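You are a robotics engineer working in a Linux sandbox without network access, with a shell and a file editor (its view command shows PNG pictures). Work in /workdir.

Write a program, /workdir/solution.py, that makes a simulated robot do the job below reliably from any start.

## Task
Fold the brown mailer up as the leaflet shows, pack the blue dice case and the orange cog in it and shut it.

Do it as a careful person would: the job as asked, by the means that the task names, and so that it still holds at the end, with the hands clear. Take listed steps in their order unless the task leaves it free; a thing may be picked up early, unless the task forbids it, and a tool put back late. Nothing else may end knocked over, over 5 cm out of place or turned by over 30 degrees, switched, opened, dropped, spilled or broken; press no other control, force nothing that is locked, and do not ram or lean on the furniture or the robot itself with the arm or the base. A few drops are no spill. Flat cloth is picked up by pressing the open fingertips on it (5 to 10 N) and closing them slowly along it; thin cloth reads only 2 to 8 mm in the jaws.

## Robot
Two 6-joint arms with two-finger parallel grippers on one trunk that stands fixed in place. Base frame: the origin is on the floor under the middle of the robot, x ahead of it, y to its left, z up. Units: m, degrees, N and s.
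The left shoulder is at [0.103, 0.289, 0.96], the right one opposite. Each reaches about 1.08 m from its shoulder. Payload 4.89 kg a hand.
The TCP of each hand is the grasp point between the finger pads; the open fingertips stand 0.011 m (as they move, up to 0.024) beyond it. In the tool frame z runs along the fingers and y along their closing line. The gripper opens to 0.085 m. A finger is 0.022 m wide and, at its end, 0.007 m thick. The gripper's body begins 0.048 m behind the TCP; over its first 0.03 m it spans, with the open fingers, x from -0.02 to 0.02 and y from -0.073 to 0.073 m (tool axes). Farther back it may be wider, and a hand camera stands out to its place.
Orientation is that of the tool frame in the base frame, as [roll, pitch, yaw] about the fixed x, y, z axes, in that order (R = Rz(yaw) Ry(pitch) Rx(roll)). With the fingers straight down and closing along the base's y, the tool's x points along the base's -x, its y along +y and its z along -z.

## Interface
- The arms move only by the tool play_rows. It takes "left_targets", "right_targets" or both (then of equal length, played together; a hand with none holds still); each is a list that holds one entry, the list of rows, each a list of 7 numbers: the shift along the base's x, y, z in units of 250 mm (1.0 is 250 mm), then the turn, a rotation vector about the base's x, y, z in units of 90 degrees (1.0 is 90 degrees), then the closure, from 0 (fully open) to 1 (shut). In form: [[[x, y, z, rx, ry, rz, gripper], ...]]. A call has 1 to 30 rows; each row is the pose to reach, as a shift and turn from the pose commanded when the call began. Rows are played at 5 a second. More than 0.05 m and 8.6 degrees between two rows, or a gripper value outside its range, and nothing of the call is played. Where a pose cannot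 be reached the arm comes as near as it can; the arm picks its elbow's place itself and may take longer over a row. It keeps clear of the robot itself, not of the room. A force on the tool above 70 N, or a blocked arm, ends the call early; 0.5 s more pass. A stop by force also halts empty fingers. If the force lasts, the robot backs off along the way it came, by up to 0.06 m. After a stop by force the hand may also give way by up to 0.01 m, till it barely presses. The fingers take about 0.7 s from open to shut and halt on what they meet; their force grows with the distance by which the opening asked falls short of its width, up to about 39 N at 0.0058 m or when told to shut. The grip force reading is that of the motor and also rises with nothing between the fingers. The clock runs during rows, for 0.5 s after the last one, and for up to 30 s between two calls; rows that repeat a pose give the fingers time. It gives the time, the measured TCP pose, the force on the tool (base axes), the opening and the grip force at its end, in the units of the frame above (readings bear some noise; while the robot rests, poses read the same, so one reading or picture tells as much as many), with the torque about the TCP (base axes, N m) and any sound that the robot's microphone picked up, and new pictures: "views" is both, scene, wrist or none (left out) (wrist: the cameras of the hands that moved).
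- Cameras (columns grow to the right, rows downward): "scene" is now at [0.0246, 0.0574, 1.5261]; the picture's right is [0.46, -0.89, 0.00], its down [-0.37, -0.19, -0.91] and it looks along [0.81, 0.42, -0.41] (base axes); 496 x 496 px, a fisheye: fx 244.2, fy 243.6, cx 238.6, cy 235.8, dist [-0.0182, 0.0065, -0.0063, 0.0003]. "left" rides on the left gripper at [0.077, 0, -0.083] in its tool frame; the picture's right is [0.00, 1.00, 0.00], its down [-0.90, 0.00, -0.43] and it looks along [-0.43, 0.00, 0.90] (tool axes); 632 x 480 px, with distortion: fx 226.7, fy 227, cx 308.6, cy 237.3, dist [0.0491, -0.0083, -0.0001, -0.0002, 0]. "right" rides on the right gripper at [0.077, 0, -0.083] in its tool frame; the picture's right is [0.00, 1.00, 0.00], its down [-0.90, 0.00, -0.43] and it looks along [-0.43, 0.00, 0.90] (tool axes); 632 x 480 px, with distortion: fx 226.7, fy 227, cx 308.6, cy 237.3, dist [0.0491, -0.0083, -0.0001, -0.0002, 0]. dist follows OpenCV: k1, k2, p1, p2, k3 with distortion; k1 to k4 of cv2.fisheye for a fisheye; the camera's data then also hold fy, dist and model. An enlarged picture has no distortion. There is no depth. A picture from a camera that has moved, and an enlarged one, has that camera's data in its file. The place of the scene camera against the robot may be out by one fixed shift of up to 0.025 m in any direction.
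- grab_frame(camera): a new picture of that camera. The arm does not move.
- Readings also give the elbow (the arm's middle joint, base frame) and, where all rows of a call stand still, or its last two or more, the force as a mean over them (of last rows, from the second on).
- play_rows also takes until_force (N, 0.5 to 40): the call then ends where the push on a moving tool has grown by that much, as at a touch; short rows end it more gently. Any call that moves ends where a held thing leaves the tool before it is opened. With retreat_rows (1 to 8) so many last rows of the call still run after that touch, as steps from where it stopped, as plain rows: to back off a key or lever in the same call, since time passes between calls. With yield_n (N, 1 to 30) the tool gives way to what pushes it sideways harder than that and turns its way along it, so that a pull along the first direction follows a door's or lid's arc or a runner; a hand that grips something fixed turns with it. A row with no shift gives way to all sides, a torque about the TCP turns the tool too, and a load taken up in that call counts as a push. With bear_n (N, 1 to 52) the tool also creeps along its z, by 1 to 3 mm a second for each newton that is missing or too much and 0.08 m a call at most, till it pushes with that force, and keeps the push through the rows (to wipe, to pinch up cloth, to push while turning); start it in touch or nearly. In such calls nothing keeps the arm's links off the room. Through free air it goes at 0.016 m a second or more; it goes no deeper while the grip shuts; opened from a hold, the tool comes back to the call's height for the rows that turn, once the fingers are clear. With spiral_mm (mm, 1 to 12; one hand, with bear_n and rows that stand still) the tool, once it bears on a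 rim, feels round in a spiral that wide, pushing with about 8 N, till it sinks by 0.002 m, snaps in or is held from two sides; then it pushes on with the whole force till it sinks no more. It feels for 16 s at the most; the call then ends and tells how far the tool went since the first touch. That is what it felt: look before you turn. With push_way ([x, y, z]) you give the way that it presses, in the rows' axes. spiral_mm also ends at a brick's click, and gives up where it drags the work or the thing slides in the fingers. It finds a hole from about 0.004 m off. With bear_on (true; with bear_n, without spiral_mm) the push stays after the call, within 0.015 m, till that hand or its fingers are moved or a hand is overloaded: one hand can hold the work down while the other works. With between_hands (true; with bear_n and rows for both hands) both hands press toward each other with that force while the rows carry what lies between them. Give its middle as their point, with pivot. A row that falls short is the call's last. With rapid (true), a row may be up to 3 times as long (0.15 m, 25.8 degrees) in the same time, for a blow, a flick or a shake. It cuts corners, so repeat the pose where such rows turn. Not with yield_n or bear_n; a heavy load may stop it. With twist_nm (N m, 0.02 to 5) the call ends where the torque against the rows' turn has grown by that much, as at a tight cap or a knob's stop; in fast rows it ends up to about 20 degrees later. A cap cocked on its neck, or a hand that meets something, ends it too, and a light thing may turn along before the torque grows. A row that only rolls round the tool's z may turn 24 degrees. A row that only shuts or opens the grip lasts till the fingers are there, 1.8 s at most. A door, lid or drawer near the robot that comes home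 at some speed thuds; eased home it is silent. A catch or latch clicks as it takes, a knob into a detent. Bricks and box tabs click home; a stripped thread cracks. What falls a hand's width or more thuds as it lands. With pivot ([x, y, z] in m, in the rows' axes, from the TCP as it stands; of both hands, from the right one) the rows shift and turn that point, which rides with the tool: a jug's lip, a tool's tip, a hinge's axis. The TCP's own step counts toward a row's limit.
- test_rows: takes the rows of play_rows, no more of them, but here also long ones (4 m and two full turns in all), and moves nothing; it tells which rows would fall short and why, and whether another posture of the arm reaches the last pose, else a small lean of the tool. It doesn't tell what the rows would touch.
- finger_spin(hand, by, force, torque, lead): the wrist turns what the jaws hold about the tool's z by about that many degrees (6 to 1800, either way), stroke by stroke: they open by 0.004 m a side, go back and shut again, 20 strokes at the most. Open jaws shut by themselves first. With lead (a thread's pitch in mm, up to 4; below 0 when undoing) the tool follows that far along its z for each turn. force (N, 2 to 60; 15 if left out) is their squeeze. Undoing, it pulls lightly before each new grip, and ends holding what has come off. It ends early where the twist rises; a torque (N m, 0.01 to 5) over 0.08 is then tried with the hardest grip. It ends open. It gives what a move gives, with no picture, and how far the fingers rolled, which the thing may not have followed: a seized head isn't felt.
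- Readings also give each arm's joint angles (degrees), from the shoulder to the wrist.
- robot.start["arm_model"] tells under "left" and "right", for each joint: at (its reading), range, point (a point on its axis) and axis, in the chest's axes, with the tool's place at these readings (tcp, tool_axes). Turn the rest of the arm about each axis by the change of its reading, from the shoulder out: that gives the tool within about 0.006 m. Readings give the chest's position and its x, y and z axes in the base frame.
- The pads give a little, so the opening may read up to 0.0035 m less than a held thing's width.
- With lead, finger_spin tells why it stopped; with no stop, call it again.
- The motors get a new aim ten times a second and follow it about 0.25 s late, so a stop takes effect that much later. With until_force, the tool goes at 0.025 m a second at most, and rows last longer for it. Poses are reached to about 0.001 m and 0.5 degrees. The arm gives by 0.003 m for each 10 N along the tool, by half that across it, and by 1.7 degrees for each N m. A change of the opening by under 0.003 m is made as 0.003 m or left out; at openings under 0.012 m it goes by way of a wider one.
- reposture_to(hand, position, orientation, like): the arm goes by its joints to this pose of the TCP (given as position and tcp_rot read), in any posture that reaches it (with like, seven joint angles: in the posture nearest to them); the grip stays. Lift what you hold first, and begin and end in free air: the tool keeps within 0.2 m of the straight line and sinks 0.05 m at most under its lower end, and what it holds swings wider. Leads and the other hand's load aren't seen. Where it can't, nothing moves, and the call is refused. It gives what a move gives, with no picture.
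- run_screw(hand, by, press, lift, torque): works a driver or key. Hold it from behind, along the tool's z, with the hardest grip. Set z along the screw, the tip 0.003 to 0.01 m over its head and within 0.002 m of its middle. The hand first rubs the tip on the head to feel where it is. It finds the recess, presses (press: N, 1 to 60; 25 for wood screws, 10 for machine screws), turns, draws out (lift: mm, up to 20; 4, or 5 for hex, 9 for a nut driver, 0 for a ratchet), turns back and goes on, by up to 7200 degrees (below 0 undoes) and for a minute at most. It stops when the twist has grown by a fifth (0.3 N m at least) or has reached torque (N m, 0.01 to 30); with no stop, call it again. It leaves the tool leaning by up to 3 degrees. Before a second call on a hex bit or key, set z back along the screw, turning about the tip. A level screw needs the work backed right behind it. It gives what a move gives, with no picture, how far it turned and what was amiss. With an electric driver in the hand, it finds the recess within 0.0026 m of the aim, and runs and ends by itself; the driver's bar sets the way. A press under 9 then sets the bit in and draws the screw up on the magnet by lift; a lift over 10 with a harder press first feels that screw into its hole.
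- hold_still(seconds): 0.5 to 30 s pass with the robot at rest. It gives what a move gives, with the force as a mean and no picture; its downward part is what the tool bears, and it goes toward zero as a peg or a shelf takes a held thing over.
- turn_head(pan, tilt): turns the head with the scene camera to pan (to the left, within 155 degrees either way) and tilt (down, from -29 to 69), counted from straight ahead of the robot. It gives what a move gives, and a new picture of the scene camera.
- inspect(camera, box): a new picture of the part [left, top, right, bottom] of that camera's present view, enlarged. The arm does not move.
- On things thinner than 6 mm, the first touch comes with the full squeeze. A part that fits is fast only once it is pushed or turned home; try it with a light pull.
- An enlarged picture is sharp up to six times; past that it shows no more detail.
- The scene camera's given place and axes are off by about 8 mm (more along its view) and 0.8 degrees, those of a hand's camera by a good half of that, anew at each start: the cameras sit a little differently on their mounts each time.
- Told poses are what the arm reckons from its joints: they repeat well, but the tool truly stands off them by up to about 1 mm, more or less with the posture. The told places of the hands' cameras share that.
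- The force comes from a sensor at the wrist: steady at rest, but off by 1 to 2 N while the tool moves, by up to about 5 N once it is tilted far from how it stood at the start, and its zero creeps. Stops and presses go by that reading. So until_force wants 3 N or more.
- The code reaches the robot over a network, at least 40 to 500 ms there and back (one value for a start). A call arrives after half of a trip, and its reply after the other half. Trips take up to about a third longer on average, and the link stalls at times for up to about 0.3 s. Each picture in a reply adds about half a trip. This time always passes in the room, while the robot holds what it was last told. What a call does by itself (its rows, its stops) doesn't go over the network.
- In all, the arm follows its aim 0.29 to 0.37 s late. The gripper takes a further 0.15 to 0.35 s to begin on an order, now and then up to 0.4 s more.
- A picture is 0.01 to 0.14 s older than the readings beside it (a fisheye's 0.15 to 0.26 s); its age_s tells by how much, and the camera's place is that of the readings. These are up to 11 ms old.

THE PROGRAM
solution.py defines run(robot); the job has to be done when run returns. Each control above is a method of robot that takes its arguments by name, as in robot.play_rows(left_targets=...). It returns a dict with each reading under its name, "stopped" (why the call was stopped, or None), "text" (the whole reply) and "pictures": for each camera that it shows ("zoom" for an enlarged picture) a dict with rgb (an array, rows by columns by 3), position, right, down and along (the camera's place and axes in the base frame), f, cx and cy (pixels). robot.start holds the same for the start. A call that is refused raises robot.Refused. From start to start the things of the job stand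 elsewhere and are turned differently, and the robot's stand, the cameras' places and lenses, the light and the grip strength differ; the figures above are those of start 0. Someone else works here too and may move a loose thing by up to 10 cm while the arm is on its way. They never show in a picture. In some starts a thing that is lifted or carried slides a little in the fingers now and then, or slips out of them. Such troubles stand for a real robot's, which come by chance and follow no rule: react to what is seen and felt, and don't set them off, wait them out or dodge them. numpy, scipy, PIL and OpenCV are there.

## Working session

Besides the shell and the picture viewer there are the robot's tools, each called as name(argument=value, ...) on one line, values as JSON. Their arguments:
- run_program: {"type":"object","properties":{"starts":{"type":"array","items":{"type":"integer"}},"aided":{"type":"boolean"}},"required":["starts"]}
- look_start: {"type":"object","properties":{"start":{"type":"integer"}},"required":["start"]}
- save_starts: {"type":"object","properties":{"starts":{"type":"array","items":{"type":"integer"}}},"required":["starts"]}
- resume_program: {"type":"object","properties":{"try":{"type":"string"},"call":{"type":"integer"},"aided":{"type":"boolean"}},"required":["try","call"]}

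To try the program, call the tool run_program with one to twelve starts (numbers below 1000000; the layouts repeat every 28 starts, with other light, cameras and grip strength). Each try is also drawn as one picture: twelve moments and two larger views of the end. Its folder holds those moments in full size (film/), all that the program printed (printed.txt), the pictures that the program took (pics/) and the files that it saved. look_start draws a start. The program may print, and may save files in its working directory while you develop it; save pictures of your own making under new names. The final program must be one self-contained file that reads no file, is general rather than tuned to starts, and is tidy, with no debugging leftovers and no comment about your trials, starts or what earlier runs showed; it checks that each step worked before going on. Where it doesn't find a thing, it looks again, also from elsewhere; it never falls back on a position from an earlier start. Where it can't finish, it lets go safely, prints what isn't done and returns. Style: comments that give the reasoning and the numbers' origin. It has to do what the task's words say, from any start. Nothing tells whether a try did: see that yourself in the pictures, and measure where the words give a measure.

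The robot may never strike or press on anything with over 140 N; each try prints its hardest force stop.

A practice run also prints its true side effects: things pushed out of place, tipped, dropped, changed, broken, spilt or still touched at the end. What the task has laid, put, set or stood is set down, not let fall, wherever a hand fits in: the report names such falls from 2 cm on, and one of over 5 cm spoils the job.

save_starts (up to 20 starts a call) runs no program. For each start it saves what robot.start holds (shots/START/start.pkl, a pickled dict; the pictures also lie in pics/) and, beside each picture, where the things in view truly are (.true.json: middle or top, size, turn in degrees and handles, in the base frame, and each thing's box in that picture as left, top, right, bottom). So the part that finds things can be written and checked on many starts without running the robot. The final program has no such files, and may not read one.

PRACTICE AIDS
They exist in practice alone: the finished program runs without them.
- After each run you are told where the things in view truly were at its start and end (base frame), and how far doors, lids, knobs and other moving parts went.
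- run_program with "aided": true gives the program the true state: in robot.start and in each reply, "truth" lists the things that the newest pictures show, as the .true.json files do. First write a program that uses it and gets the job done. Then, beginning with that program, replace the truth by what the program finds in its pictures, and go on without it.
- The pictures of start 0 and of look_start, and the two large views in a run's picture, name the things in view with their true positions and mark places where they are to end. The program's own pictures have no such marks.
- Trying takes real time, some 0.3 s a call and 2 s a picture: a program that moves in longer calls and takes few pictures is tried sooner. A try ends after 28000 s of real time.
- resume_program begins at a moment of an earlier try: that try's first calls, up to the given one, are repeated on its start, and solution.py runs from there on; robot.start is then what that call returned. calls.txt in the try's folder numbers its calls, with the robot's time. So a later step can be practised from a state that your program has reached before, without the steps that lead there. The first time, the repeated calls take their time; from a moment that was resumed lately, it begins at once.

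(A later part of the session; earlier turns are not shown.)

```bash
cd /workdir; wc -l src/*.py; cat src/d_fold.py
```

```text
  317 src/a_core.py
  253 src/b_vision.py
  403 src/c_rig.py
  354 src/d_fold.py
   80 src/dev.py
  289 src/e_shut.py
 1696 total
# ------------------------------------------------------- the front and back walls

FRONT_WALL, BACK_WALL = -1, 1       # the sign of Y
LEADING_EDGE = (FINGER_HALF_WIDTH, 0, 0)    # of the fingertips, on the camera's side
TRAILING_EDGE = (-FINGER_HALF_WIDTH, 0, 0)


def wall_point(wall, x, angle, radius, inward=0.0):
    """A point on a long wall that stands at `angle`; the lid continues the back wall."""
    return vec(x, wall * (WALL_Y + radius * cos(angle) - inward * sin(angle)),
               CARD / 2 + radius * sin(angle) + inward * cos(angle))


def under_lid(angle):
    """The right fingertip under the tuck, reaching in from the side. The hand rights
    itself as the lid comes over."""
    x = np.interp(angle, (25, 45, 100, 130), (60, 48, 48, 30))
    return To(wall_point(BACK_WALL, x, angle, 195, -13),
              lean(0, np.interp(angle, (80, 125), (56, 0))), 0)


def behind_back_wall(angle, radius, back=0, x=0):
    """The right fingertip on the back wall's outside, the hand leaning `back`."""
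    return To(wall_point(BACK_WALL, x, angle, radius, -CARD / 2), lean(90, back), 0,
              by=LEADING_EDGE)


def before_front_wall(angle, x, press=0.0):
    """The right fingers' flank under the front wall's rim, from 65 degrees on the tip on
    its face. Low down the hand leans less, or its camera would meet the robot's plate."""
    turn = lean(FRONT, np.interp(angle, (30, 65), (15, 25)))
    if angle > 65:
        return To(wall_point(FRONT_WALL, x, angle, 50, -CARD / 2), turn, 0, by=TRAILING_EDGE)
    up_the_flank = np.interp(angle, (0, 65), (24, 15))
    return To(wall_point(FRONT_WALL, x, angle, WALL_HEIGHT, -CARD / 2) + (0, press, 0), turn, 0,
              by=np.add(TRAILING_EDGE, (0, 0, -up_the_flank)))


def seesaw(rig):
    """Press the overhanging front wall down, so that the lid rises and a finger gets under
    it. Then hold the floor and bend the back wall up. Returns whether the lid came along."""
    def on_front_wall(z):
        return To((-25, -100, z), lean(180, 25), 0,
                  by=(-FINGER_HALF_WIDTH, FINGER_THICKNESS, 0))

    rig.go_both({'left': [on_front_wall(60), on_front_wall(8)],
                 'right': [To((200, 200, 110), lean(0, 35), 0), To((130, 245, 34), lean(0, 56))]},
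                step=45)
    rig.go('left', [on_front_wall(-12)], step=3)
    rig.go('right', [To((60, 245, 32))], step=20)
    rig.go('left', [on_front_wall(0), on_front_wall(8)], step=4)
    rig.go('left', [on_front_wall(25), To((-45, 12, 45))], step=35)
    rig.go('left', [To((-45, 12, 10))], step=10)
    rig.bear_down('left', 30)
    rig.go('right', [under_lid(angle) for angle in range(20, 81, 10)], step=35)
    # Seen from the head, the raised wing's tip stands out past the flat blank's outline.
    risen = not rig.sees_through([[wall_point(BACK_WALL, x, 77, radius) for x in range(124, 133, 2)]
                                  for radius in range(116, 136, 3)])
    rig.go('right', [under_lid(angle) for angle in range(70, 29, -10)]
           + [under_lid(30).shifted(70, 0, 0), To((190, 150, 170), lean(0, 20))], step=45)
    return risen


def lift_front_wall(rig, press):
    """Drag the overhanging front wall up by its rim, with the flank `press` mm into it, then
    push it over. Returns whether the wall came along: it pushes back with about 4 N."""
    beside = before_front_wall(0, 40, press=-12)
    rig.go('right', [To((150, -130, 110), beside.turn), beside.shifted(0, 0, 40), beside], step=45)
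    rig.go('right', [before_front_wall(angle, 40, press) for angle in range(0, 31, 5)], step=6)
    rig.go('right', [before_front_wall(angle, 40, press * max(0, 2 - angle / 30))
                     for angle in range(40, 121, 10)] + pause(0.6), step=12)
    loaded = rig.force('right')
    rig.go('right', [before_front_wall(angle, 40) for angle in (100, 80, 66)]
           + [before_front_wall(66, 40).shifted(20, -25, 0), To((150, -130, 110))] + pause(0.6),
           step=25)
    return (rig.force('right') - loaded)[1] > 1.5


def start_long_walls(rig):
    """Bend both long walls part of the way up, while the front wall overhangs."""
    def lift_holder():
        rig.come_free('left', [To((-45, 12, 25)), To((-90, -5, 70)), To((-200, -5, 110))])

    for attempt in attempts(3, 'the back wall could not be raised'):
        push_to_edge(rig, AT_EDGE - 5 * attempt)
        if seesaw(rig):
            break
        lift_holder()
        rig.stand_aside()
    for attempt in attempts(3, 'the front wall could not be raised'):
        if lift_front_wall(rig, 3 + 2 * attempt):
            break
        rig.locate(FLAT_STRIPS, 'left')
    lift_holder()


def crease_wall(rig, wall, on_wall):
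    """Bend a long wall on to 159 degrees and keep it there, so that it comes to rest upright.

    The arm gives under the load, so the angle is read from where the fingertip really is.
    Returns whether the wall was under the finger, which then bears about 20 N.
    """
    asked = 166
    rig.go('right', [on_wall(angle) for angle in (147, 153, 159, asked)] + pause(1.6), step=6)
    for _ in range(4):
        now = rig.at('right')
        _, y, z = now.tip + now.turn.apply(np.multiply(LEADING_EDGE, wall))
        reached = np.degrees(np.arctan2(z - CARD / 2, wall * y - WALL_Y)) - 0.7
        if reached > 157:
            break
        asked += min(6, 0.6 * (159.5 - reached))
        rig.go('right', [on_wall(asked)] + pause(1))
    rig.wait(3)
    return rig.force('right')[2] > 6


def set_back_wall(rig, under):
    """Low on the wall the finger would not get past the half-raised lid. So it first brings
    the lid over, from the angle `under`, then slides down to the wall, which takes the load."""
    rig.go('right', [To((190, 150, 170), lean(0, 20), 0), under_lid(under).shifted(70, 0, 0),
                     under_lid(under)], step=40)
    rig.go('right', [under_lid(angle) for angle in range(35, 136, 10)], step=35)
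    rig.go('right', [behind_back_wall(133, 170, 8, 20), behind_back_wall(130, 120, 20),
                     behind_back_wall(124, 52, 25)], step=35)
    rig.go('right', [behind_back_wall(130, 52, 25), behind_back_wall(136, 52, 20.5),
                     behind_back_wall(142, 52, 16)], step=6)
    creased = crease_wall(rig, BACK_WALL, lambda angle: behind_back_wall(angle, 52, 10))
    rig.go('right', [behind_back_wall(145, 52, 15), behind_back_wall(124, 52, 25),
                     behind_back_wall(126, 120, 20)]
           + [behind_back_wall(angle, 205) for angle in (126, 120, 110, 100, 90, 80)]
           + [behind_back_wall(80, 205).shifted(0, 10, 60), To((200, 100, 260))], step=35)
    return creased


def set_front_wall(rig, lower):
    """The finger comes in under the leaning wall, `lower` mm below where it will bear."""
    start = before_front_wall(66, 0)
    rig.go('right', [To((150, -130, 130), start.turn), start.shifted(0, -45, 50),
                     start.shifted(0, -45, -lower), start.shifted(0, -20, -lower)], step=45)
    rig.go('right', [before_front_wall(angle, 0) for angle in range(70, 141, 10)], step=12)
    creased = crease_wall(rig, FRONT_WALL, lambda angle: before_front_wall(angle, 0))
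    rig.go('right', [before_front_wall(angle, 0) for angle in range(150, 69, -20)]
           + [before_front_wall(70, 0).shifted(30, -20, 70), To((230, -60, 150), DOWN)], step=25)
    return creased


def set_long_walls(rig):
    """Overbend the back wall, then the front wall; the left hand stands on its side strip."""
    rig.locate(FLAT_STRIPS)
    rig.go('left', [To((-190, 0, 70), lean(180, 20, 180), 70), To((-180, 0, 13))])
    rig.bear_down('left', 38)
    for attempt in attempts(3, 'the back wall could not be set upright'):
        if set_back_wall(rig, 23 - 4 * attempt):
            break
    for attempt in attempts(3, 'the front wall could not be set upright'):
        if set_front_wall(rig, 8 + 12 * attempt):
            break
    rig.come_free('left', [To((-185, 0, 30)), To((-230, -30, 150))])


# ------------------------------------------------------------ holding the mailer

def pinch_front_wall(rig, hand, height=9):
    """Take the front wall between the jaws, near the hand's own end. Their flat pads also
    square the mailer to the hand."""
    side = SIDE[hand]
    turn = lean(90 - 90 * side, 12, 90 - 90 * side)
    x = side * (36 + 0.2 * height)
    rig.go(hand, [To((side * 65, -60, 115), turn, 40), To((x + side * 4, -57, height + 16)),
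                  To((x, -WALL_Y, height), gap=14)], step=45)
    rig.go(hand, [To(gap=0)] + pause(0.4))


def hold(rig, hand, height=9, move_to=None):
    """Pinch the front wall, slide the mailer to a place if asked, and press it on the table."""
    for _ in attempts(3, 'the front wall could not be held'):
        pinch_front_wall(rig, hand, height)
        if move_to is not None:
            grip = rig.aimed_at(hand)
            rig.go(hand, [rig.base_to(move_to, grip.tip, grip.turn, 0)], step=20)
            rig.frame = move_to
        rig.bear_down(hand, 22)
        if rig.at(hand).tip[2] > height - 4:    # empty jaws would have sunk on
            return
        release(rig, hand)
        rig.locate_raised()


def release(rig, hand):
    side = SIDE[hand]
    rig.come_free(hand, [To(rig.at(hand).tip + (0, 0, 3)), To(gap=30)] + pause(0.4)
                  + [To((side * 65, -58, 115)), To((side * 230, -50, 150))])


# ------------------------------------------------------------------- the ears

def fold_ear(rig, hand, wall, first):
    """Sweep an ear in from the angle `first` to 165 degrees, after which it rests at about 90."""
    side = SIDE[hand]

    def on_ear(angle, clear=0):
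        outward = vec(side * sin(angle), wall * cos(angle), 0)
        along = vec(side * cos(angle), -wall * sin(angle), 0)
        stages = (-30, 30, 100, 168)
        if wall == BACK_WALL:
            # The lid and its wing stand above this ear, so the hand leans round them.
            turn = lean_by(side, np.interp(angle, stages, (40, 44, 38, 8)),
                           np.interp(angle, stages, (28, 24, -15, -30)),
                           np.interp(angle, stages, (8, -4, -36, -85)))
            crease = vec(side * EAR_X, WALL_Y + CARD / 2, 9 + bulge(turn, (0, 0, 1)))
            half = bulge(turn, outward)
        else:
            # The fingers' flank does the pushing, and their backs are 2.5 mm thicker there.
            turn = lean_by(side, np.interp(angle, stages, (5, 10, 10, 10)), 0)
            crease = vec(side * EAR_X, -WALL_Y, 33)
            half = FINGER_HALF_WIDTH * abs(cos(angle)) + (FINGER_THICKNESS + 2.5) * abs(sin(angle))
        return To(crease + 33 * along + (CARD / 2 + clear + half) * outward, turn, 0)

    if wall == BACK_WALL:
        start = on_ear(first, 10)
        way = [To((side * 215, 40, 110), DOWN, 0), start.shifted(side * 90, 25, 55),
               start.shifted(side * 40, 25, 10), start.shifted(0, 10, 0), start]
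    else:
        start = on_ear(first, 8)
        way = [start.shifted(side * 30, 0, 70), start.shifted(0, 0, 40), start]
    rig.go(hand, way, step=45)
    rig.go(hand, [on_ear(angle) for angle in (*np.linspace(first, 90, 11), *np.linspace(100, 165, 6))]
           + pause(2), step=12)
    rig.go(hand, [on_ear(angle) for angle in (140, 120, 90, 70)]
           + [on_ear(70).shifted(side * 50, 0, 60), on_ear(70).shifted(side * 110, 0, 110)], step=20)


def fold_ears(rig):
    rig.locate_raised()
    hold(rig, 'left', move_to=rig.table * level(0, WORK_DEPTH))
    for hand in ('right', 'left'):
        if hand == 'left':
            hold(rig, 'right')
            release(rig, 'left')
        for wall in (BACK_WALL, FRONT_WALL):
            # Overbending a wall has left its ears bent back by about 40 degrees.
            spots = np.array([[(SIDE[hand] * (EAR_X + r * cos(40)), wall * (WALL_Y + r * sin(40)), z)
                               for r in range(30, 45, 2)] for z in range(8, 21, 3)])
            for attempt in attempts(3, f'an ear at the {hand} end could not be folded in'):
                rig.locate_raised(OTHER[hand])
                fold_ear(rig, hand, wall, -55 - 12 * attempt)
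                if rig.sees_through(spots):
                    break


# ------------------------------------------------------------- the side walls

def under_strip(side, angle, y):
    """A fingertip on the outside of a straight side strip that stands at `angle`."""
    radius = np.interp(angle, (12, 45), (112, 116))
    off = np.interp(angle, (12, 45), (10, CARD / 2))
    point = (side * (SIDE_X + radius * cos(angle) + off * sin(angle)), y,
             CARD / 2 + radius * sin(angle) - off * cos(angle))
    return To(point, lean_by(side, np.interp(angle, (50, 98), (50, 0)), 0), 0,
              by=(0, side * FINGER_THICKNESS, 0))


def get_under_strip(rig, hand):
    """The holding hand tips the mailer back by 25 degrees, which lifts the strip's front
    corner by 45 mm; this hand's finger goes under it. Returns whether the hold lasted."""
    side, holder = SIDE[hand], OTHER[hand]
    grip, heel = rig.at(holder).shifted(0, 0, -3), vec(0, WALL_Y + 1, 0)
    grip.turn = rig.aimed_at(holder).turn

    def tipped(angle):
        turn = about('x', -angle)
        return To(heel + turn.apply(grip.tip - heel), turn * grip.turn)

    under = under_strip(side, 14, -36)
    rig.go(hand, [To((side * 250, -36, 70), under.turn, 0), To((side * 248, -36, 9))], step=45)
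    slipped = rig.go(holder, [tipped(angle) for angle in (0, 6, 12, 18, 25)], step=12,
                     carrying=True)
    if not slipped:
        rig.go(hand, [To((side * 211, -36, 9))], step=15)
        slipped = rig.go_both({holder: [tipped(angle) for angle in (18, 12, 6, 0)],
                               hand: pause(0.6) + [under]}, step=12, carrying=True)
    if not slipped:
        rig.bear_down(holder, 22)
    return not slipped


def roll_strip(rig, hand):
    """Stand the strip up, roll its inner wall over and down, and squeeze it against the
    outer wall till the tabs drop into the floor. Returns whether they clicked."""
    side, y = SIDE[hand], -10
    outside = SIDE_X + CARD / 2

    def over_the_top(angle):
        """One finger on the inner wall, `angle` from upright; the other backs the outer wall."""
        top = min(90, 0.55 * angle)     # the 6.7 mm wide top takes this share of the bend
        x = SIDE_X - 6.7 * sin(top) - 48 * sin(angle) + CARD / 2 * cos(angle)
        z = 64.7 + 6.7 * cos(top) + 48 * cos(angle) + CARD / 2 * sin(angle)
        x += np.interp(angle, (80, 100), (FINGER_THICKNESS, 0))     # from the tip's outer edge on
        slack = np.interp(angle, (90, 130, 170), (12, 3, 0))
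        gap = min(1, angle / 60) * (outside + slack - x)
        return To((side * (x + gap / 2), y, z), DOWN, gap)

    def squeeze(inward, x, z):
        """The inner pad's lower edge at (x, z). The hand leans inward, so that this edge
        alone bears on the wall: a flat pad's friction would keep the tabs from dropping."""
        gap = (outside - x + 37 * sin(inward)) / cos(inward)        # the pads are 37 mm long
        return To((side * (x + gap / 2 * cos(inward)), y, z + gap / 2 * sin(inward)),
                  lean_by(side, -inward, 0), gap)

    rig.go(hand, [under_strip(side, angle, np.interp(angle, (30, 70), (-36, y)))
                  for angle in np.linspace(20, 98, 14)], step=16)
    rig.go(hand, [over_the_top(angle) for angle in (20, *range(30, 151, 15))], step=10)
    rig.heard = ''
    stroke = ((6, 63, 18), (12, 67, 12), (12, 71, 11), (12, 75, 11.5), (12, 79, 12), (10, 82, 12),
              (8, 85, 12), (5, 86.5, 12), (5, 86.5, 12), (5, 86.5, 10.5), (5, 86.5, 9))
    rig.go(hand, [squeeze(*stage) for stage in stroke] + pause(0.4), step=2)

    # Let go, and press the wall's top level, which drives the tabs right home.
    rig.go(hand, [To(turn=DOWN, gap=30), To(), To((side * 89.5, y, 80))], step=20)
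    rig.go(hand, [To(gap=0)] + pause(0.4) + [To((side * 89.5, y, 71))])
    rig.go(hand, [To((side * 89.5, y, 58))], step=3, until_force=20)
    rig.go(hand, [To((side * 89.5, y, 95)), To((side * 230, -40, 150))])
    return 'click' in rig.heard


def fold_side(rig, hand):
    """Fold and lock the side wall at this hand's end; the other hand already holds."""
    side, holder = SIDE[hand], OTHER[hand]
    strip_end = plane(side * np.arange(185.0, 215, 3), np.arange(-35.0, 35, 5), CARD)
    for _ in attempts(4, f'no finger got under the {hand} side strip'):
        rig.locate_raised(holder)
        if not get_under_strip(rig, hand):
            rig.go(hand, [rig.aimed_at(hand).shifted(side * 50, 0, 0)])
        elif roll_strip(rig, hand):
            rig.rolled.add(hand)
            return
        release(rig, holder)
        rig.stand_aside()
        rig.locate_raised()
        if rig.sees_through(strip_end):
            raise Trouble(f'the tabs of the {hand} side wall did not click')
        hold(rig, holder, move_to=rig.table * level(0, WORK_DEPTH))


def fold_sides(rig):
    fold_side(rig, 'left')
    rig.locate_raised('right')
    hold(rig, 'left')
    release(rig, 'right')
    fold_side(rig, 'right')
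    release(rig, 'left')
    rig.stand_aside()
```

```bash
cd /workdir; cat lg.py | head -60; cat src/dev.py
```

```text
#!/usr/bin/env python3
# lg.py RUN [from-regex [to-regex]] [-g regex]
import sys,re,glob
a=sys.argv[1:];g=None
if '-g' in a: i=a.index('-g');g=a[i+1];a=a[:i]+a[i+2:]
d=sorted(glob.glob(f'runs/*{a[0]}'))[-1];on=len(a)<2 or a[1]=='';last=None
for l in open(d+'/log.txt'):
    l=l.rstrip()
    if not on and re.search(a[1],l): on=True
    elif on and len(a)>2 and re.search(a[2],l): break
    if not on: continue
    if re.match(r'\d+ stand_aside|   pic|  > search',l) or 'as much as was asked' in l or 'every row is in' in l: continue
    if g and not re.search(g,l): continue
    l=re.sub(r'np.float64\((.*?)\)',r'\1',l);l=re.sub(r' STATE.*','',l);l=l.replace(', ',',');l=re.sub(r'\.0(?=\D)','',l);l=re.sub(r' t=\d+ +',' ',l)
    if l.startswith('     #'):
        now=dict(re.findall(r'(\w+)=(-?\d+)',l));rest=re.sub(r'\w+=-?\d+ ','',l[6:]).strip()
        ch={k:v for k,v in now.items() if (last or {}).get(k)!=v};last={**(last or {}),**now}
        l='   # '+' '.join(f'{k}={v}' for k,v in ch.items())+' '+rest.replace('mailer','m')
    print(l[:230])


# ======== development wrapper (not part of the final program)
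import sys, json, pickle
_L=open('log.txt','w')
def _log(*a): print(*a,file=_L);_L.flush()
SNAP=set('seesaw lift_front_wall crease_wall set_back_wall set_front_wall set_long_walls fold_ear get_under_strip roll_strip fold_wing crease_tuck close_lid hold'.split())
_st={'aided':False,'rig':None,'n':0}
def _r(v,n=1): return np.round(v,n).tolist()
def _truth(o,label=''):
    T=o.get('truth') or [];rig=_st['rig']
    if not T or rig is None: return
    sh=lambda k:''.join(w[0] for w in k.split()).upper()
    A={sh(t['name'][13:]):t['now'] for t in T if 'now' in t}
    P=[f"{t['name'].split()[-1]}{_r(rig.frame.inv()(np.array(t['centre'])*1000),0)}/{wrap(t['yaw']-rig.frame.yaw):.0f}"+(f"/t{t['tilt']}" if t.get('tilt') else '') for t in T if t['name'] in('brown mailer',)+(('blue dice case','orange cog') if label!='snap' else ())]
    _log('     #',' '.join(f'{k}={v:.0f}' for k,v in sorted(A.items()) if abs(v)>=1),*P)
class _Proxy:
    def __init__(s,r): s.r=r;s.start=r.start;s.Refused=r.Refused
    def __getattr__(s,n):
        f=getattr(s.r,n)
        def g(**k):
            _st['n']+=1
            try: o=f(**k)
            except Exception as e: _log('   REFUSED',n,e);raise
            extra=[l for l in o['text'].split('\n') if l and not l.startswith(('stops so far','left_','right_','chest','head','time_s','left joints','right joints'))]
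            if extra and n in('play_rows','test_rows','hold_still'): _log('   !',[e[:170] for e in extra])
            if n in('inspect','grab_frame'): _st['last']=o;_log('   pic',_st['n'],n,k.get('camera'))
            return o
        return g
def _caller():
    f=sys._getframe(2)
    while f.f_code.co_name in('go','go_both','bear_down','come_free','both','carry','_go','<lambda>'): f=f.f_back
    return f.f_code.co_name,f.f_lineno
_go0=Arms.go_both
def _go(s,ways,**k):
    _st['rig']=s;name,line=_caller();out=_go0(s,ways,**k)
    _log(f"{_st['n']} {name}:{line} t={s.reply['time_s']:.0f}",out or '',*[f"| {h[0]} {_r(s.at(h).tip)} F{_r(s.force(h))} w{s.width(h):.1f}" for h in ways])
    if _st['aided'] and name in SNAP:
        u,v=View(s.wide,s.bias).pixels(s.frame([[0,40,30]]));_st['n']+=1
        _truth(s.robot.r.inspect(camera='scene',box=[int(u[0]-62),int(v[0]-62),int(u[0]+62),int(v[0]+62)]),'snap')
    return out
Arms.go_both=_go
def _wrap(name,show):
    f=globals()[name]
    def g(*a,**k):
        out=f(*a,**k);_log('  >',name,show(a,out));return out
    globals()[name]=g
def _p(p): return None if p is None else (_r(p.origin),round(p.yaw,1))
for _n in('fit_mailer','find_table','search_mailer'): _wrap(_n,lambda a,o:_p(o))
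def _thing(a,o):
    t=[t for t in _st['last'].get('truth') or [] if t['name'] in a[1].name]
    return a[1].name,_p(o),[(t['centre'],t['yaw'],t.get('tilt')) for t in t]
_wrap('find_thing',_thing)
_wrap('calibrate',lambda a,o:(o,_p(a[0].frame),_p(a[0].table),[(_r(m([0,0,100])-[0,0,100]),_r(np.degrees(m.turn.as_rotvec()),2)) for m in a[0].mount.values()]))
for _n in('crease_wall','crease_tuck','lift_front_wall','lid_is_down','seesaw','roll_strip','get_under_strip'): _wrap(_n,lambda a,o:o)
_hl0=Rig.sees_through
def _hl(s,p):
    o=_hl0(s,p);_log('  > sees_through',o);return o
Rig.sees_through=_hl
_loc0=Rig.locate
def _loc(s,*a,**k):
    before=s.frame;_loc0(s,*a,**k);_log('  > locate moved',_p(before.inv()*s.frame));_truth(_st['last'])
Rig.locate=_loc
def _step(name):
    f=globals()[name]
    def g(rig,*a,**k):
        _log('==',name,a,'after call',_st['n'],'STATE',json.dumps([[*_r(p.origin,2),*_r(p.turn.as_rotvec(),6)] for p in(rig.frame,rig.table,rig.bias,*rig.mount.values())]));return f(rig,*a,**k)
    globals()[name]=g
for _n in'survey clear_space square_up start_long_walls set_long_walls fold_ears fold_side pack shut'.split(): _step(_n)
def _restore(robot,state,rolled=()):
    rig=Rig(robot);rig.frame,rig.table,rig.bias,*m=[Pose(v[:3],Rotation.from_rotvec(v[3:])) for v in state];rig.mount.update(zip(HANDS,m));rig.rolled=set(rolled)
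    for h in HANDS:
        if rig.gap[h]<2.5: rig.gap[h]=0
    return rig
_run0=run
def run(robot):
    _st['aided']='truth' in robot.start
    try: (globals().get('experiment') or _run0)(_Proxy(robot))
    except Exception:
        import traceback;print(traceback.format_exc()[-900:]);_log(traceback.format_exc())
```

```bash
cd /workdir; for r in 041_start50 041_start51 041_start52 041_start53 041_start54 041_start55 041_start56 041_start61 041_start72 041_start73; do echo "--- $r"; ./lg.py $r '== fold_side' '== pack' | grep -A1 -E 'roll_strip:(1285|1289|1292|1294)' | grep -v '^--' | cut -c1-150; done
```

```text
--- 041_start50
224 roll_strip:1285 | l [-78.5,-10,25.4] F[1.3,-0.2,1.5] w32.7
   # BW=85 LBE=89 LIW=56 LWT=94 m[2,-0,1]/-0
228 roll_strip:1289 | l [-90.9,-10.2,9.3] F[2.1,1.5,-0.8] w11.7
   # LBE=90 LIW=104 LWT=77 m[2,-0,2]/-0
230 roll_strip:1292 | l [-89.8,-10.3,80.6] F[-0.3,0.4,0.1] w29.7
   # LIW=102 m[2,-0,2]/-0
234 roll_strip:1294 | l [-88.7,-9.9,65.8] F[0.3,-3.5,19.5] w0.0
   # BW=88 LIW=94 LWT=87 m[2,-0,1]/-0
257 roll_strip:1285 | r [77.7,-9.8,25] F[-1.3,-0.2,1.6] w34.8
   # RBE=92 RIW=48 RWT=99 m[0,-3,2]/0
259 roll_strip:1289 | r [91.1,-9.2,11.5] F[-2.4,-0.1,4.9] w12.0
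   # RBE=90 RFE=90 RIW=100 RWT=81 m[0,-3,1]/0
261 roll_strip:1292 | r [89.2,-10,79.7] F[-0.1,-0.1,-1] w30.3
   # RIW=98 m[0,-3,2]/0
265 roll_strip:1294 | r [88.4,-9.9,65.6] F[-0.5,-4,17.3] w0.0
   # RIW=92 RWT=87 m[0,-3,1]/0
--- 041_start51
253 roll_strip:1285 | l [-78.6,-9.9,25.5] F[0.5,-0.8,2] w34.8
   # BW=84 LBE=89 LIW=56 LOW=89 LWT=92 m[1,-5,2]/0
256 roll_strip:1289 | l [-91,-10.3,11.4] F[1.8,-2.4,4.3] w12.0
   # BW=88 LBE=90 LIW=99 LOW=90 LWT=81 m[1,-5,2]/0
258 roll_strip:1292 | l [-89.8,-10,80.3] F[-0.8,-0.7,-0.4] w30.0
   # LIW=98 m[1,-4,3]/0
262 roll_strip:1294 touch | l [-88.6,-9.4,66.7] F[-1.4,-0,2.6] w0.0
   # LIW=92 LWT=87 m[0,-4,3]/0
285 roll_strip:1285 | r [78.1,-10.1,25.2] F[-2.2,0.3,2.4] w35.2
   # RBE=90 RFE=89 RIW=52 ROW=89 RWT=98 m[-2,-4,3]/2
288 roll_strip:1289 | r [90.2,-10.1,9.4] F[-6.4,0.7,0.4] w12.3
   # RFE=90 RIW=99 ROW=90 RWT=81 m[-1,-4,3]/2
290 roll_strip:1292 | r [89.8,-9.6,80.2] F[-0.9,-0.7,0] w30.4
   # RIW=98 m[-1,-4,3]/2
294 roll_strip:1294 | r [88.5,-10.1,65.7] F[-0.6,-6.5,19.1] w0.0
   # RIW=95 RWT=84 m[-1,-4,2]/1
--- 041_start52
235 roll_strip:1285 | l [-78.5,-10.1,24.8] F[0.5,-0.2,1.9] w35.2
   # BW=85 LBE=89 LIW=52 LOW=89 LWT=95 m[0,-1,2]/-1
238 roll_strip:1289 | l [-91.7,-10.3,9.8] F[-0.5,1.6,-0.4] w12.2
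   # BW=88 LBE=90 LIW=100 LOW=90 LWT=81 m[-1,-1,3]/-1/t1
240 roll_strip:1292 | l [-89.2,-10.3,80.5] F[-0.1,0.3,-0.5] w29.4
   # LIW=98 m[-1,-1,3]/0
244 roll_strip:1294 | l [-88.3,-10.3,65.9] F[0.3,-3.5,18.6] w0.0
   # LIW=92 LWT=87 m[-1,-1,2]/0
267 roll_strip:1285 | r [78.4,-9.5,25.5] F[-0.8,0.2,1.6] w35.2
   # RBE=91 RIW=48 RWT=99 m[-1,-3,3]/1
270 roll_strip:1289 | r [91.5,-10.4,8.3] F[-2.1,-0.9,-2.8] w12.2
   # RBE=90 RFE=90 RIW=100 RWT=80 m[0,-2,3]/1
272 roll_strip:1292 | r [88.9,-9.7,80] F[0.9,-0.3,-1.1] w30.1
   # RIW=99 RWT=81 m[0,-2,3]/1
276 roll_strip:1294 | r [89,-9.2,65.7] F[2.6,-3.6,16.9] w0.0
   # RIW=92 RWT=87 m[0,-2,2]/0
--- 041_start53
277 roll_strip:1285 | l [-77.7,-9.9,25.5] F[1,0.4,2.9] w34.7
   # BW=85 LBE=92 LIW=53 LWT=94 m[1,-4,1]/-1
280 roll_strip:1289 | l [-91.1,-10,10.7] F[3.1,1.2,2.3] w12.4
   # BW=88 LBE=90 LIW=101 LWT=80 m[1,-4,2]/-1
282 roll_strip:1292 | l [-89.1,-10.6,80.2] F[-0.2,0,-0.3] w29.5
   # LIW=100 m[1,-4,2]/-1
286 roll_strip:1294 | l [-88.4,-9.8,65.6] F[0.5,-3,18.7] w0.0
   # LIW=93 LWT=86 m[1,-4,1]/-1
309 roll_strip:1285 | r [78.4,-9.9,25.4] F[0.1,0,3.5] w35.6
   # RBE=93 RFE=91 RIW=46 RWT=99 m[1,-3,2]/1
311 roll_strip:1289 | r [92.5,-9.6,11.3] F[3.3,0,6] w12.4
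   # RBE=90 RFE=90 RIW=100 RWT=81 m[1,-3,1]/1
313 roll_strip:1292 | r [88.7,-10.1,79.8] F[-0.2,-0.4,-0.3] w30.1
   # RIW=98 m[1,-3,2]/1
317 roll_strip:1294 | r [88.4,-10.3,65.6] F[0.4,-4.2,19] w0.0
   # RIW=89 RWT=91 m[1,-3,1]/1
--- 041_start54
224 roll_strip:1285 | l [-78.5,-10,25.1] F[2,-0.7,0.8] w35.1
   # BW=86 LBE=91 LIW=49 LWT=99 m[1,-4,2]/-1
227 roll_strip:1289 | l [-91.5,-10.3,8.4] F[3.7,-1.2,-3.2] w11.6
   # BW=88 LBE=90 LIW=100 LWT=80 m[-0,-4,3]/-1
229 roll_strip:1292 | l [-90.4,-9.4,80.4] F[0,-0.4,-0.5] w30.4
   # LIW=99 LWT=81 m[-0,-4,3]/-1
233 roll_strip:1294 touch | l [-89,-9.3,66.3] F[-1.3,0.3,0.7] w0.0
   # LIW=91 LWT=88 m[-0,-4,3]/-1
256 roll_strip:1285 | r [77.9,-9.2,25.2] F[-0.5,-0.1,2.5] w34.9
   # RBE=92 RIW=48 RWT=99 m[-0,-3,3]/0
258 roll_strip:1289 | r [91,-9.5,10.8] F[-2.6,-0.5,4.5] w12.0
   # RBE=90 RIW=100 RWT=80 m[-0,-3,3]/0
260 roll_strip:1292 | r [89.4,-10.4,79.9] F[0.6,-0.2,-0.7] w30.4
   # RIW=99 m[-0,-3,3]/0
264 roll_strip:1294 touch | r [88.6,-9.6,65.9] F[0.8,0.3,1.9] w0.0
   # FW=89 RIW=90 RWT=89 m[-0,-3,3]/0
--- 041_start55
227 roll_strip:1285 | l [-77.8,-9.6,24.9] F[1,-1,1.8] w35.3
   # BW=86 LFE=92 LIW=47 LWT=99 m[-0,-2,1]/-0
229 roll_strip:1289 | l [-90.9,-9.4,11.5] F[2.5,-1.4,5.2] w13.3
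   # BW=87 LBE=90 LFE=91 LIW=109 LWT=69 m[-0,-2,1]/-0
231 roll_strip:1292 | l [-89,-10.1,80.2] F[0.6,-0.8,0.2] w29.9
   # LFE=90 LWT=70 m[-0,-2,2]/-0
235 roll_strip:1294 touch | l [-89.3,-9.4,67.8] F[-0.2,-1.4,3.1] w0.0
   # LIW=108 m[-0,-2,2]/-0
--- 041_start56
223 roll_strip:1285 | l [-77.9,-10.4,25.1] F[0.9,0.4,1.7] w35.7
   # BW=86 LBE=91 LIW=49 LWT=98 m[0,-2,1]/-0
226 roll_strip:1289 | l [-91.5,-9.8,8.8] F[2.8,0.3,-1.1] w11.9
   # BW=88 LBE=90 LIW=100 LWT=80 m[-1,-2,2]/-0
228 roll_strip:1292 | l [-89.6,-10.2,79.9] F[-0.4,-0,-0.4] w30.1
   # LIW=99 m[-1,-2,2]/-0
232 roll_strip:1294 | l [-88.3,-9.6,65.9] F[0.2,-3.9,17] w0.0
   # LIW=94 LWT=86 m[-1,-2,1]/-0
255 roll_strip:1285 | r [79,-10.4,24.8] F[-1.3,-0,1.5] w33.3
   # RBE=90 RIW=52 ROW=89 RWT=98 m[-1,-2,2]/1
258 roll_strip:1289 | r [90.9,-10.4,8.8] F[-2.1,-0.9,0.3] w11.9
   # RIW=99 ROW=90 RWT=81 m[-1,-2,2]/1
260 roll_strip:1292 | r [89.2,-9.7,80.3] F[0.3,0.6,0.5] w30.1
   # RIW=98 m[-0,-2,2]/1/t1
264 roll_strip:1294 | r [88.8,-9.3,65.6] F[-0.5,-2.8,18] w0.0
   # RIW=93 RWT=87 m[-0,-2,1]/1
--- 041_start61
224 roll_strip:1285 | l [-77.8,-9.8,25.3] F[1.4,0.6,1.6] w35.6
   # BW=86 LBE=92 LFE=92 LIW=48 LWT=99 m[0,-3,1]/0
227 roll_strip:1289 | l [-91.3,-9.6,10.8] F[2.2,0.7,3.7] w12.0
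   # BW=88 LBE=90 LFE=90 LIW=100 LWT=80 m[0,-3,1]/0
229 roll_strip:1292 | l [-90.1,-10.3,80.3] F[-0.8,0.2,0] w30.4
   # LIW=99 m[0,-3,2]/0
233 roll_strip:1294 touch | l [-89,-9.8,66.1] F[-0.6,0.2,1.1] w0.0
   # LIW=91 LWT=88 m[0,-3,2]/0
256 roll_strip:1285 | r [78.6,-10,24.7] F[-1.3,-0.8,2.1] w35.6
   # RBE=90 RIW=50 RWT=99 m[-2,-5,2]/1
259 roll_strip:1289 | r [90.3,-9.3,11.1] F[-4.8,0.2,3.4] w12.5
   # RIW=100 RWT=80 m[-2,-5,2]/1
261 roll_strip:1292 | r [89.7,-9.9,80.4] F[0.2,-0.9,0.2] w29.9
   # RIW=99 RWT=81 m[-2,-5,2]/1
265 roll_strip:1294 | r [88.3,-10.2,65.8] F[0.1,-4.4,18.1] w0.0
   # RIW=93 RWT=87 m[-2,-5,1]/1
--- 041_start72
209 roll_strip:1285 | l [-78.2,-9.9,25.4] F[0.5,0.9,0.7] w34.8
   # BW=87 LBE=91 LFE=90 LIW=48 LWT=99 m[0,-1,3]/-0
211 roll_strip:1289 | l [-91.4,-10,10.8] F[1.3,0.9,2.9] w12.0
   # BW=88 LBE=90 LIW=100 LWT=80 m[0,0,2]/-0
213 roll_strip:1292 | l [-89.4,-10.4,79.9] F[-0.9,0.3,-0.3] w29.6
   # LIW=99 m[0,0,3]/-0
217 roll_strip:1294 | l [-88.7,-9.5,65.9] F[-1.3,-2.7,16.6] w0.0
   # LIW=92 LWT=87 m[0,0,2]/-0
240 roll_strip:1285 | r [78.2,-9.9,24.6] F[-0.6,0.5,2.7] w35.6
   # RBE=91 RIW=49 RWT=99 m[-2,-1,3]/0
243 roll_strip:1289 | r [90.2,-9.9,10.9] F[-5.5,1.7,0.3] w12.0
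   # BW=89 RBE=90 RIW=100 RWT=81 m[-2,-1,3]/0
245 roll_strip:1292 | r [89.8,-9.9,79.9] F[-1,0.7,-0.3] w30.0
   # RIW=98 m[-2,-1,3]/0
249 roll_strip:1294 | r [88.5,-9.7,65.7] F[-0.9,-3.6,16.7] w0.0
   # RIW=95 RWT=84 m[-2,-1,2]/0
--- 041_start73
250 roll_strip:1285 | l [-78.7,-10.6,24.7] F[1.7,-0.6,0.8] w34.9
   # BW=85 LBE=90 LFE=89 LIW=59 LOW=89 LWT=94 m[4,-6,2]/-0
253 roll_strip:1289 | l [-89.3,-10.1,12.6] F[7.9,-1.8,2.9] w11.6
   # BW=88 LFE=90 LIW=100 LOW=90 LWT=80 m[3,-6,2]/-0
255 roll_strip:1292 | l [-89.7,-9.6,80.5] F[0.7,-0.3,-1.3] w30.0
   # LIW=99 m[3,-6,3]/-0
259 roll_strip:1294 | l [-88.4,-9,66.9] F[-0.1,-4.3,16.4] w0.0
   # LIW=97 LWT=82 m[3,-6,2]/-0
282 roll_strip:1285 | r [79.4,-10.1,24.4] F[-0.8,-0.8,2.4] w35.6
   # RBE=91 RIW=49 RWT=99 m[-0,-4,3]/0
285 roll_strip:1289 | r [91.4,-9.8,11.2] F[-0.9,1.7,3.9] w12.0
   # RBE=90 RIW=100 RWT=80 m[1,-4,3]/0
287 roll_strip:1292 | r [89.5,-9.6,80.6] F[0.9,0.8,0.3] w30.4
   # RIW=99 m[1,-4,3]/0
291 roll_strip:1294 | r [88.3,-10,65.8] F[-0.5,-3.1,17.4] w0.0
   # RIW=93 RWT=86 m[1,-4,2]/0
```

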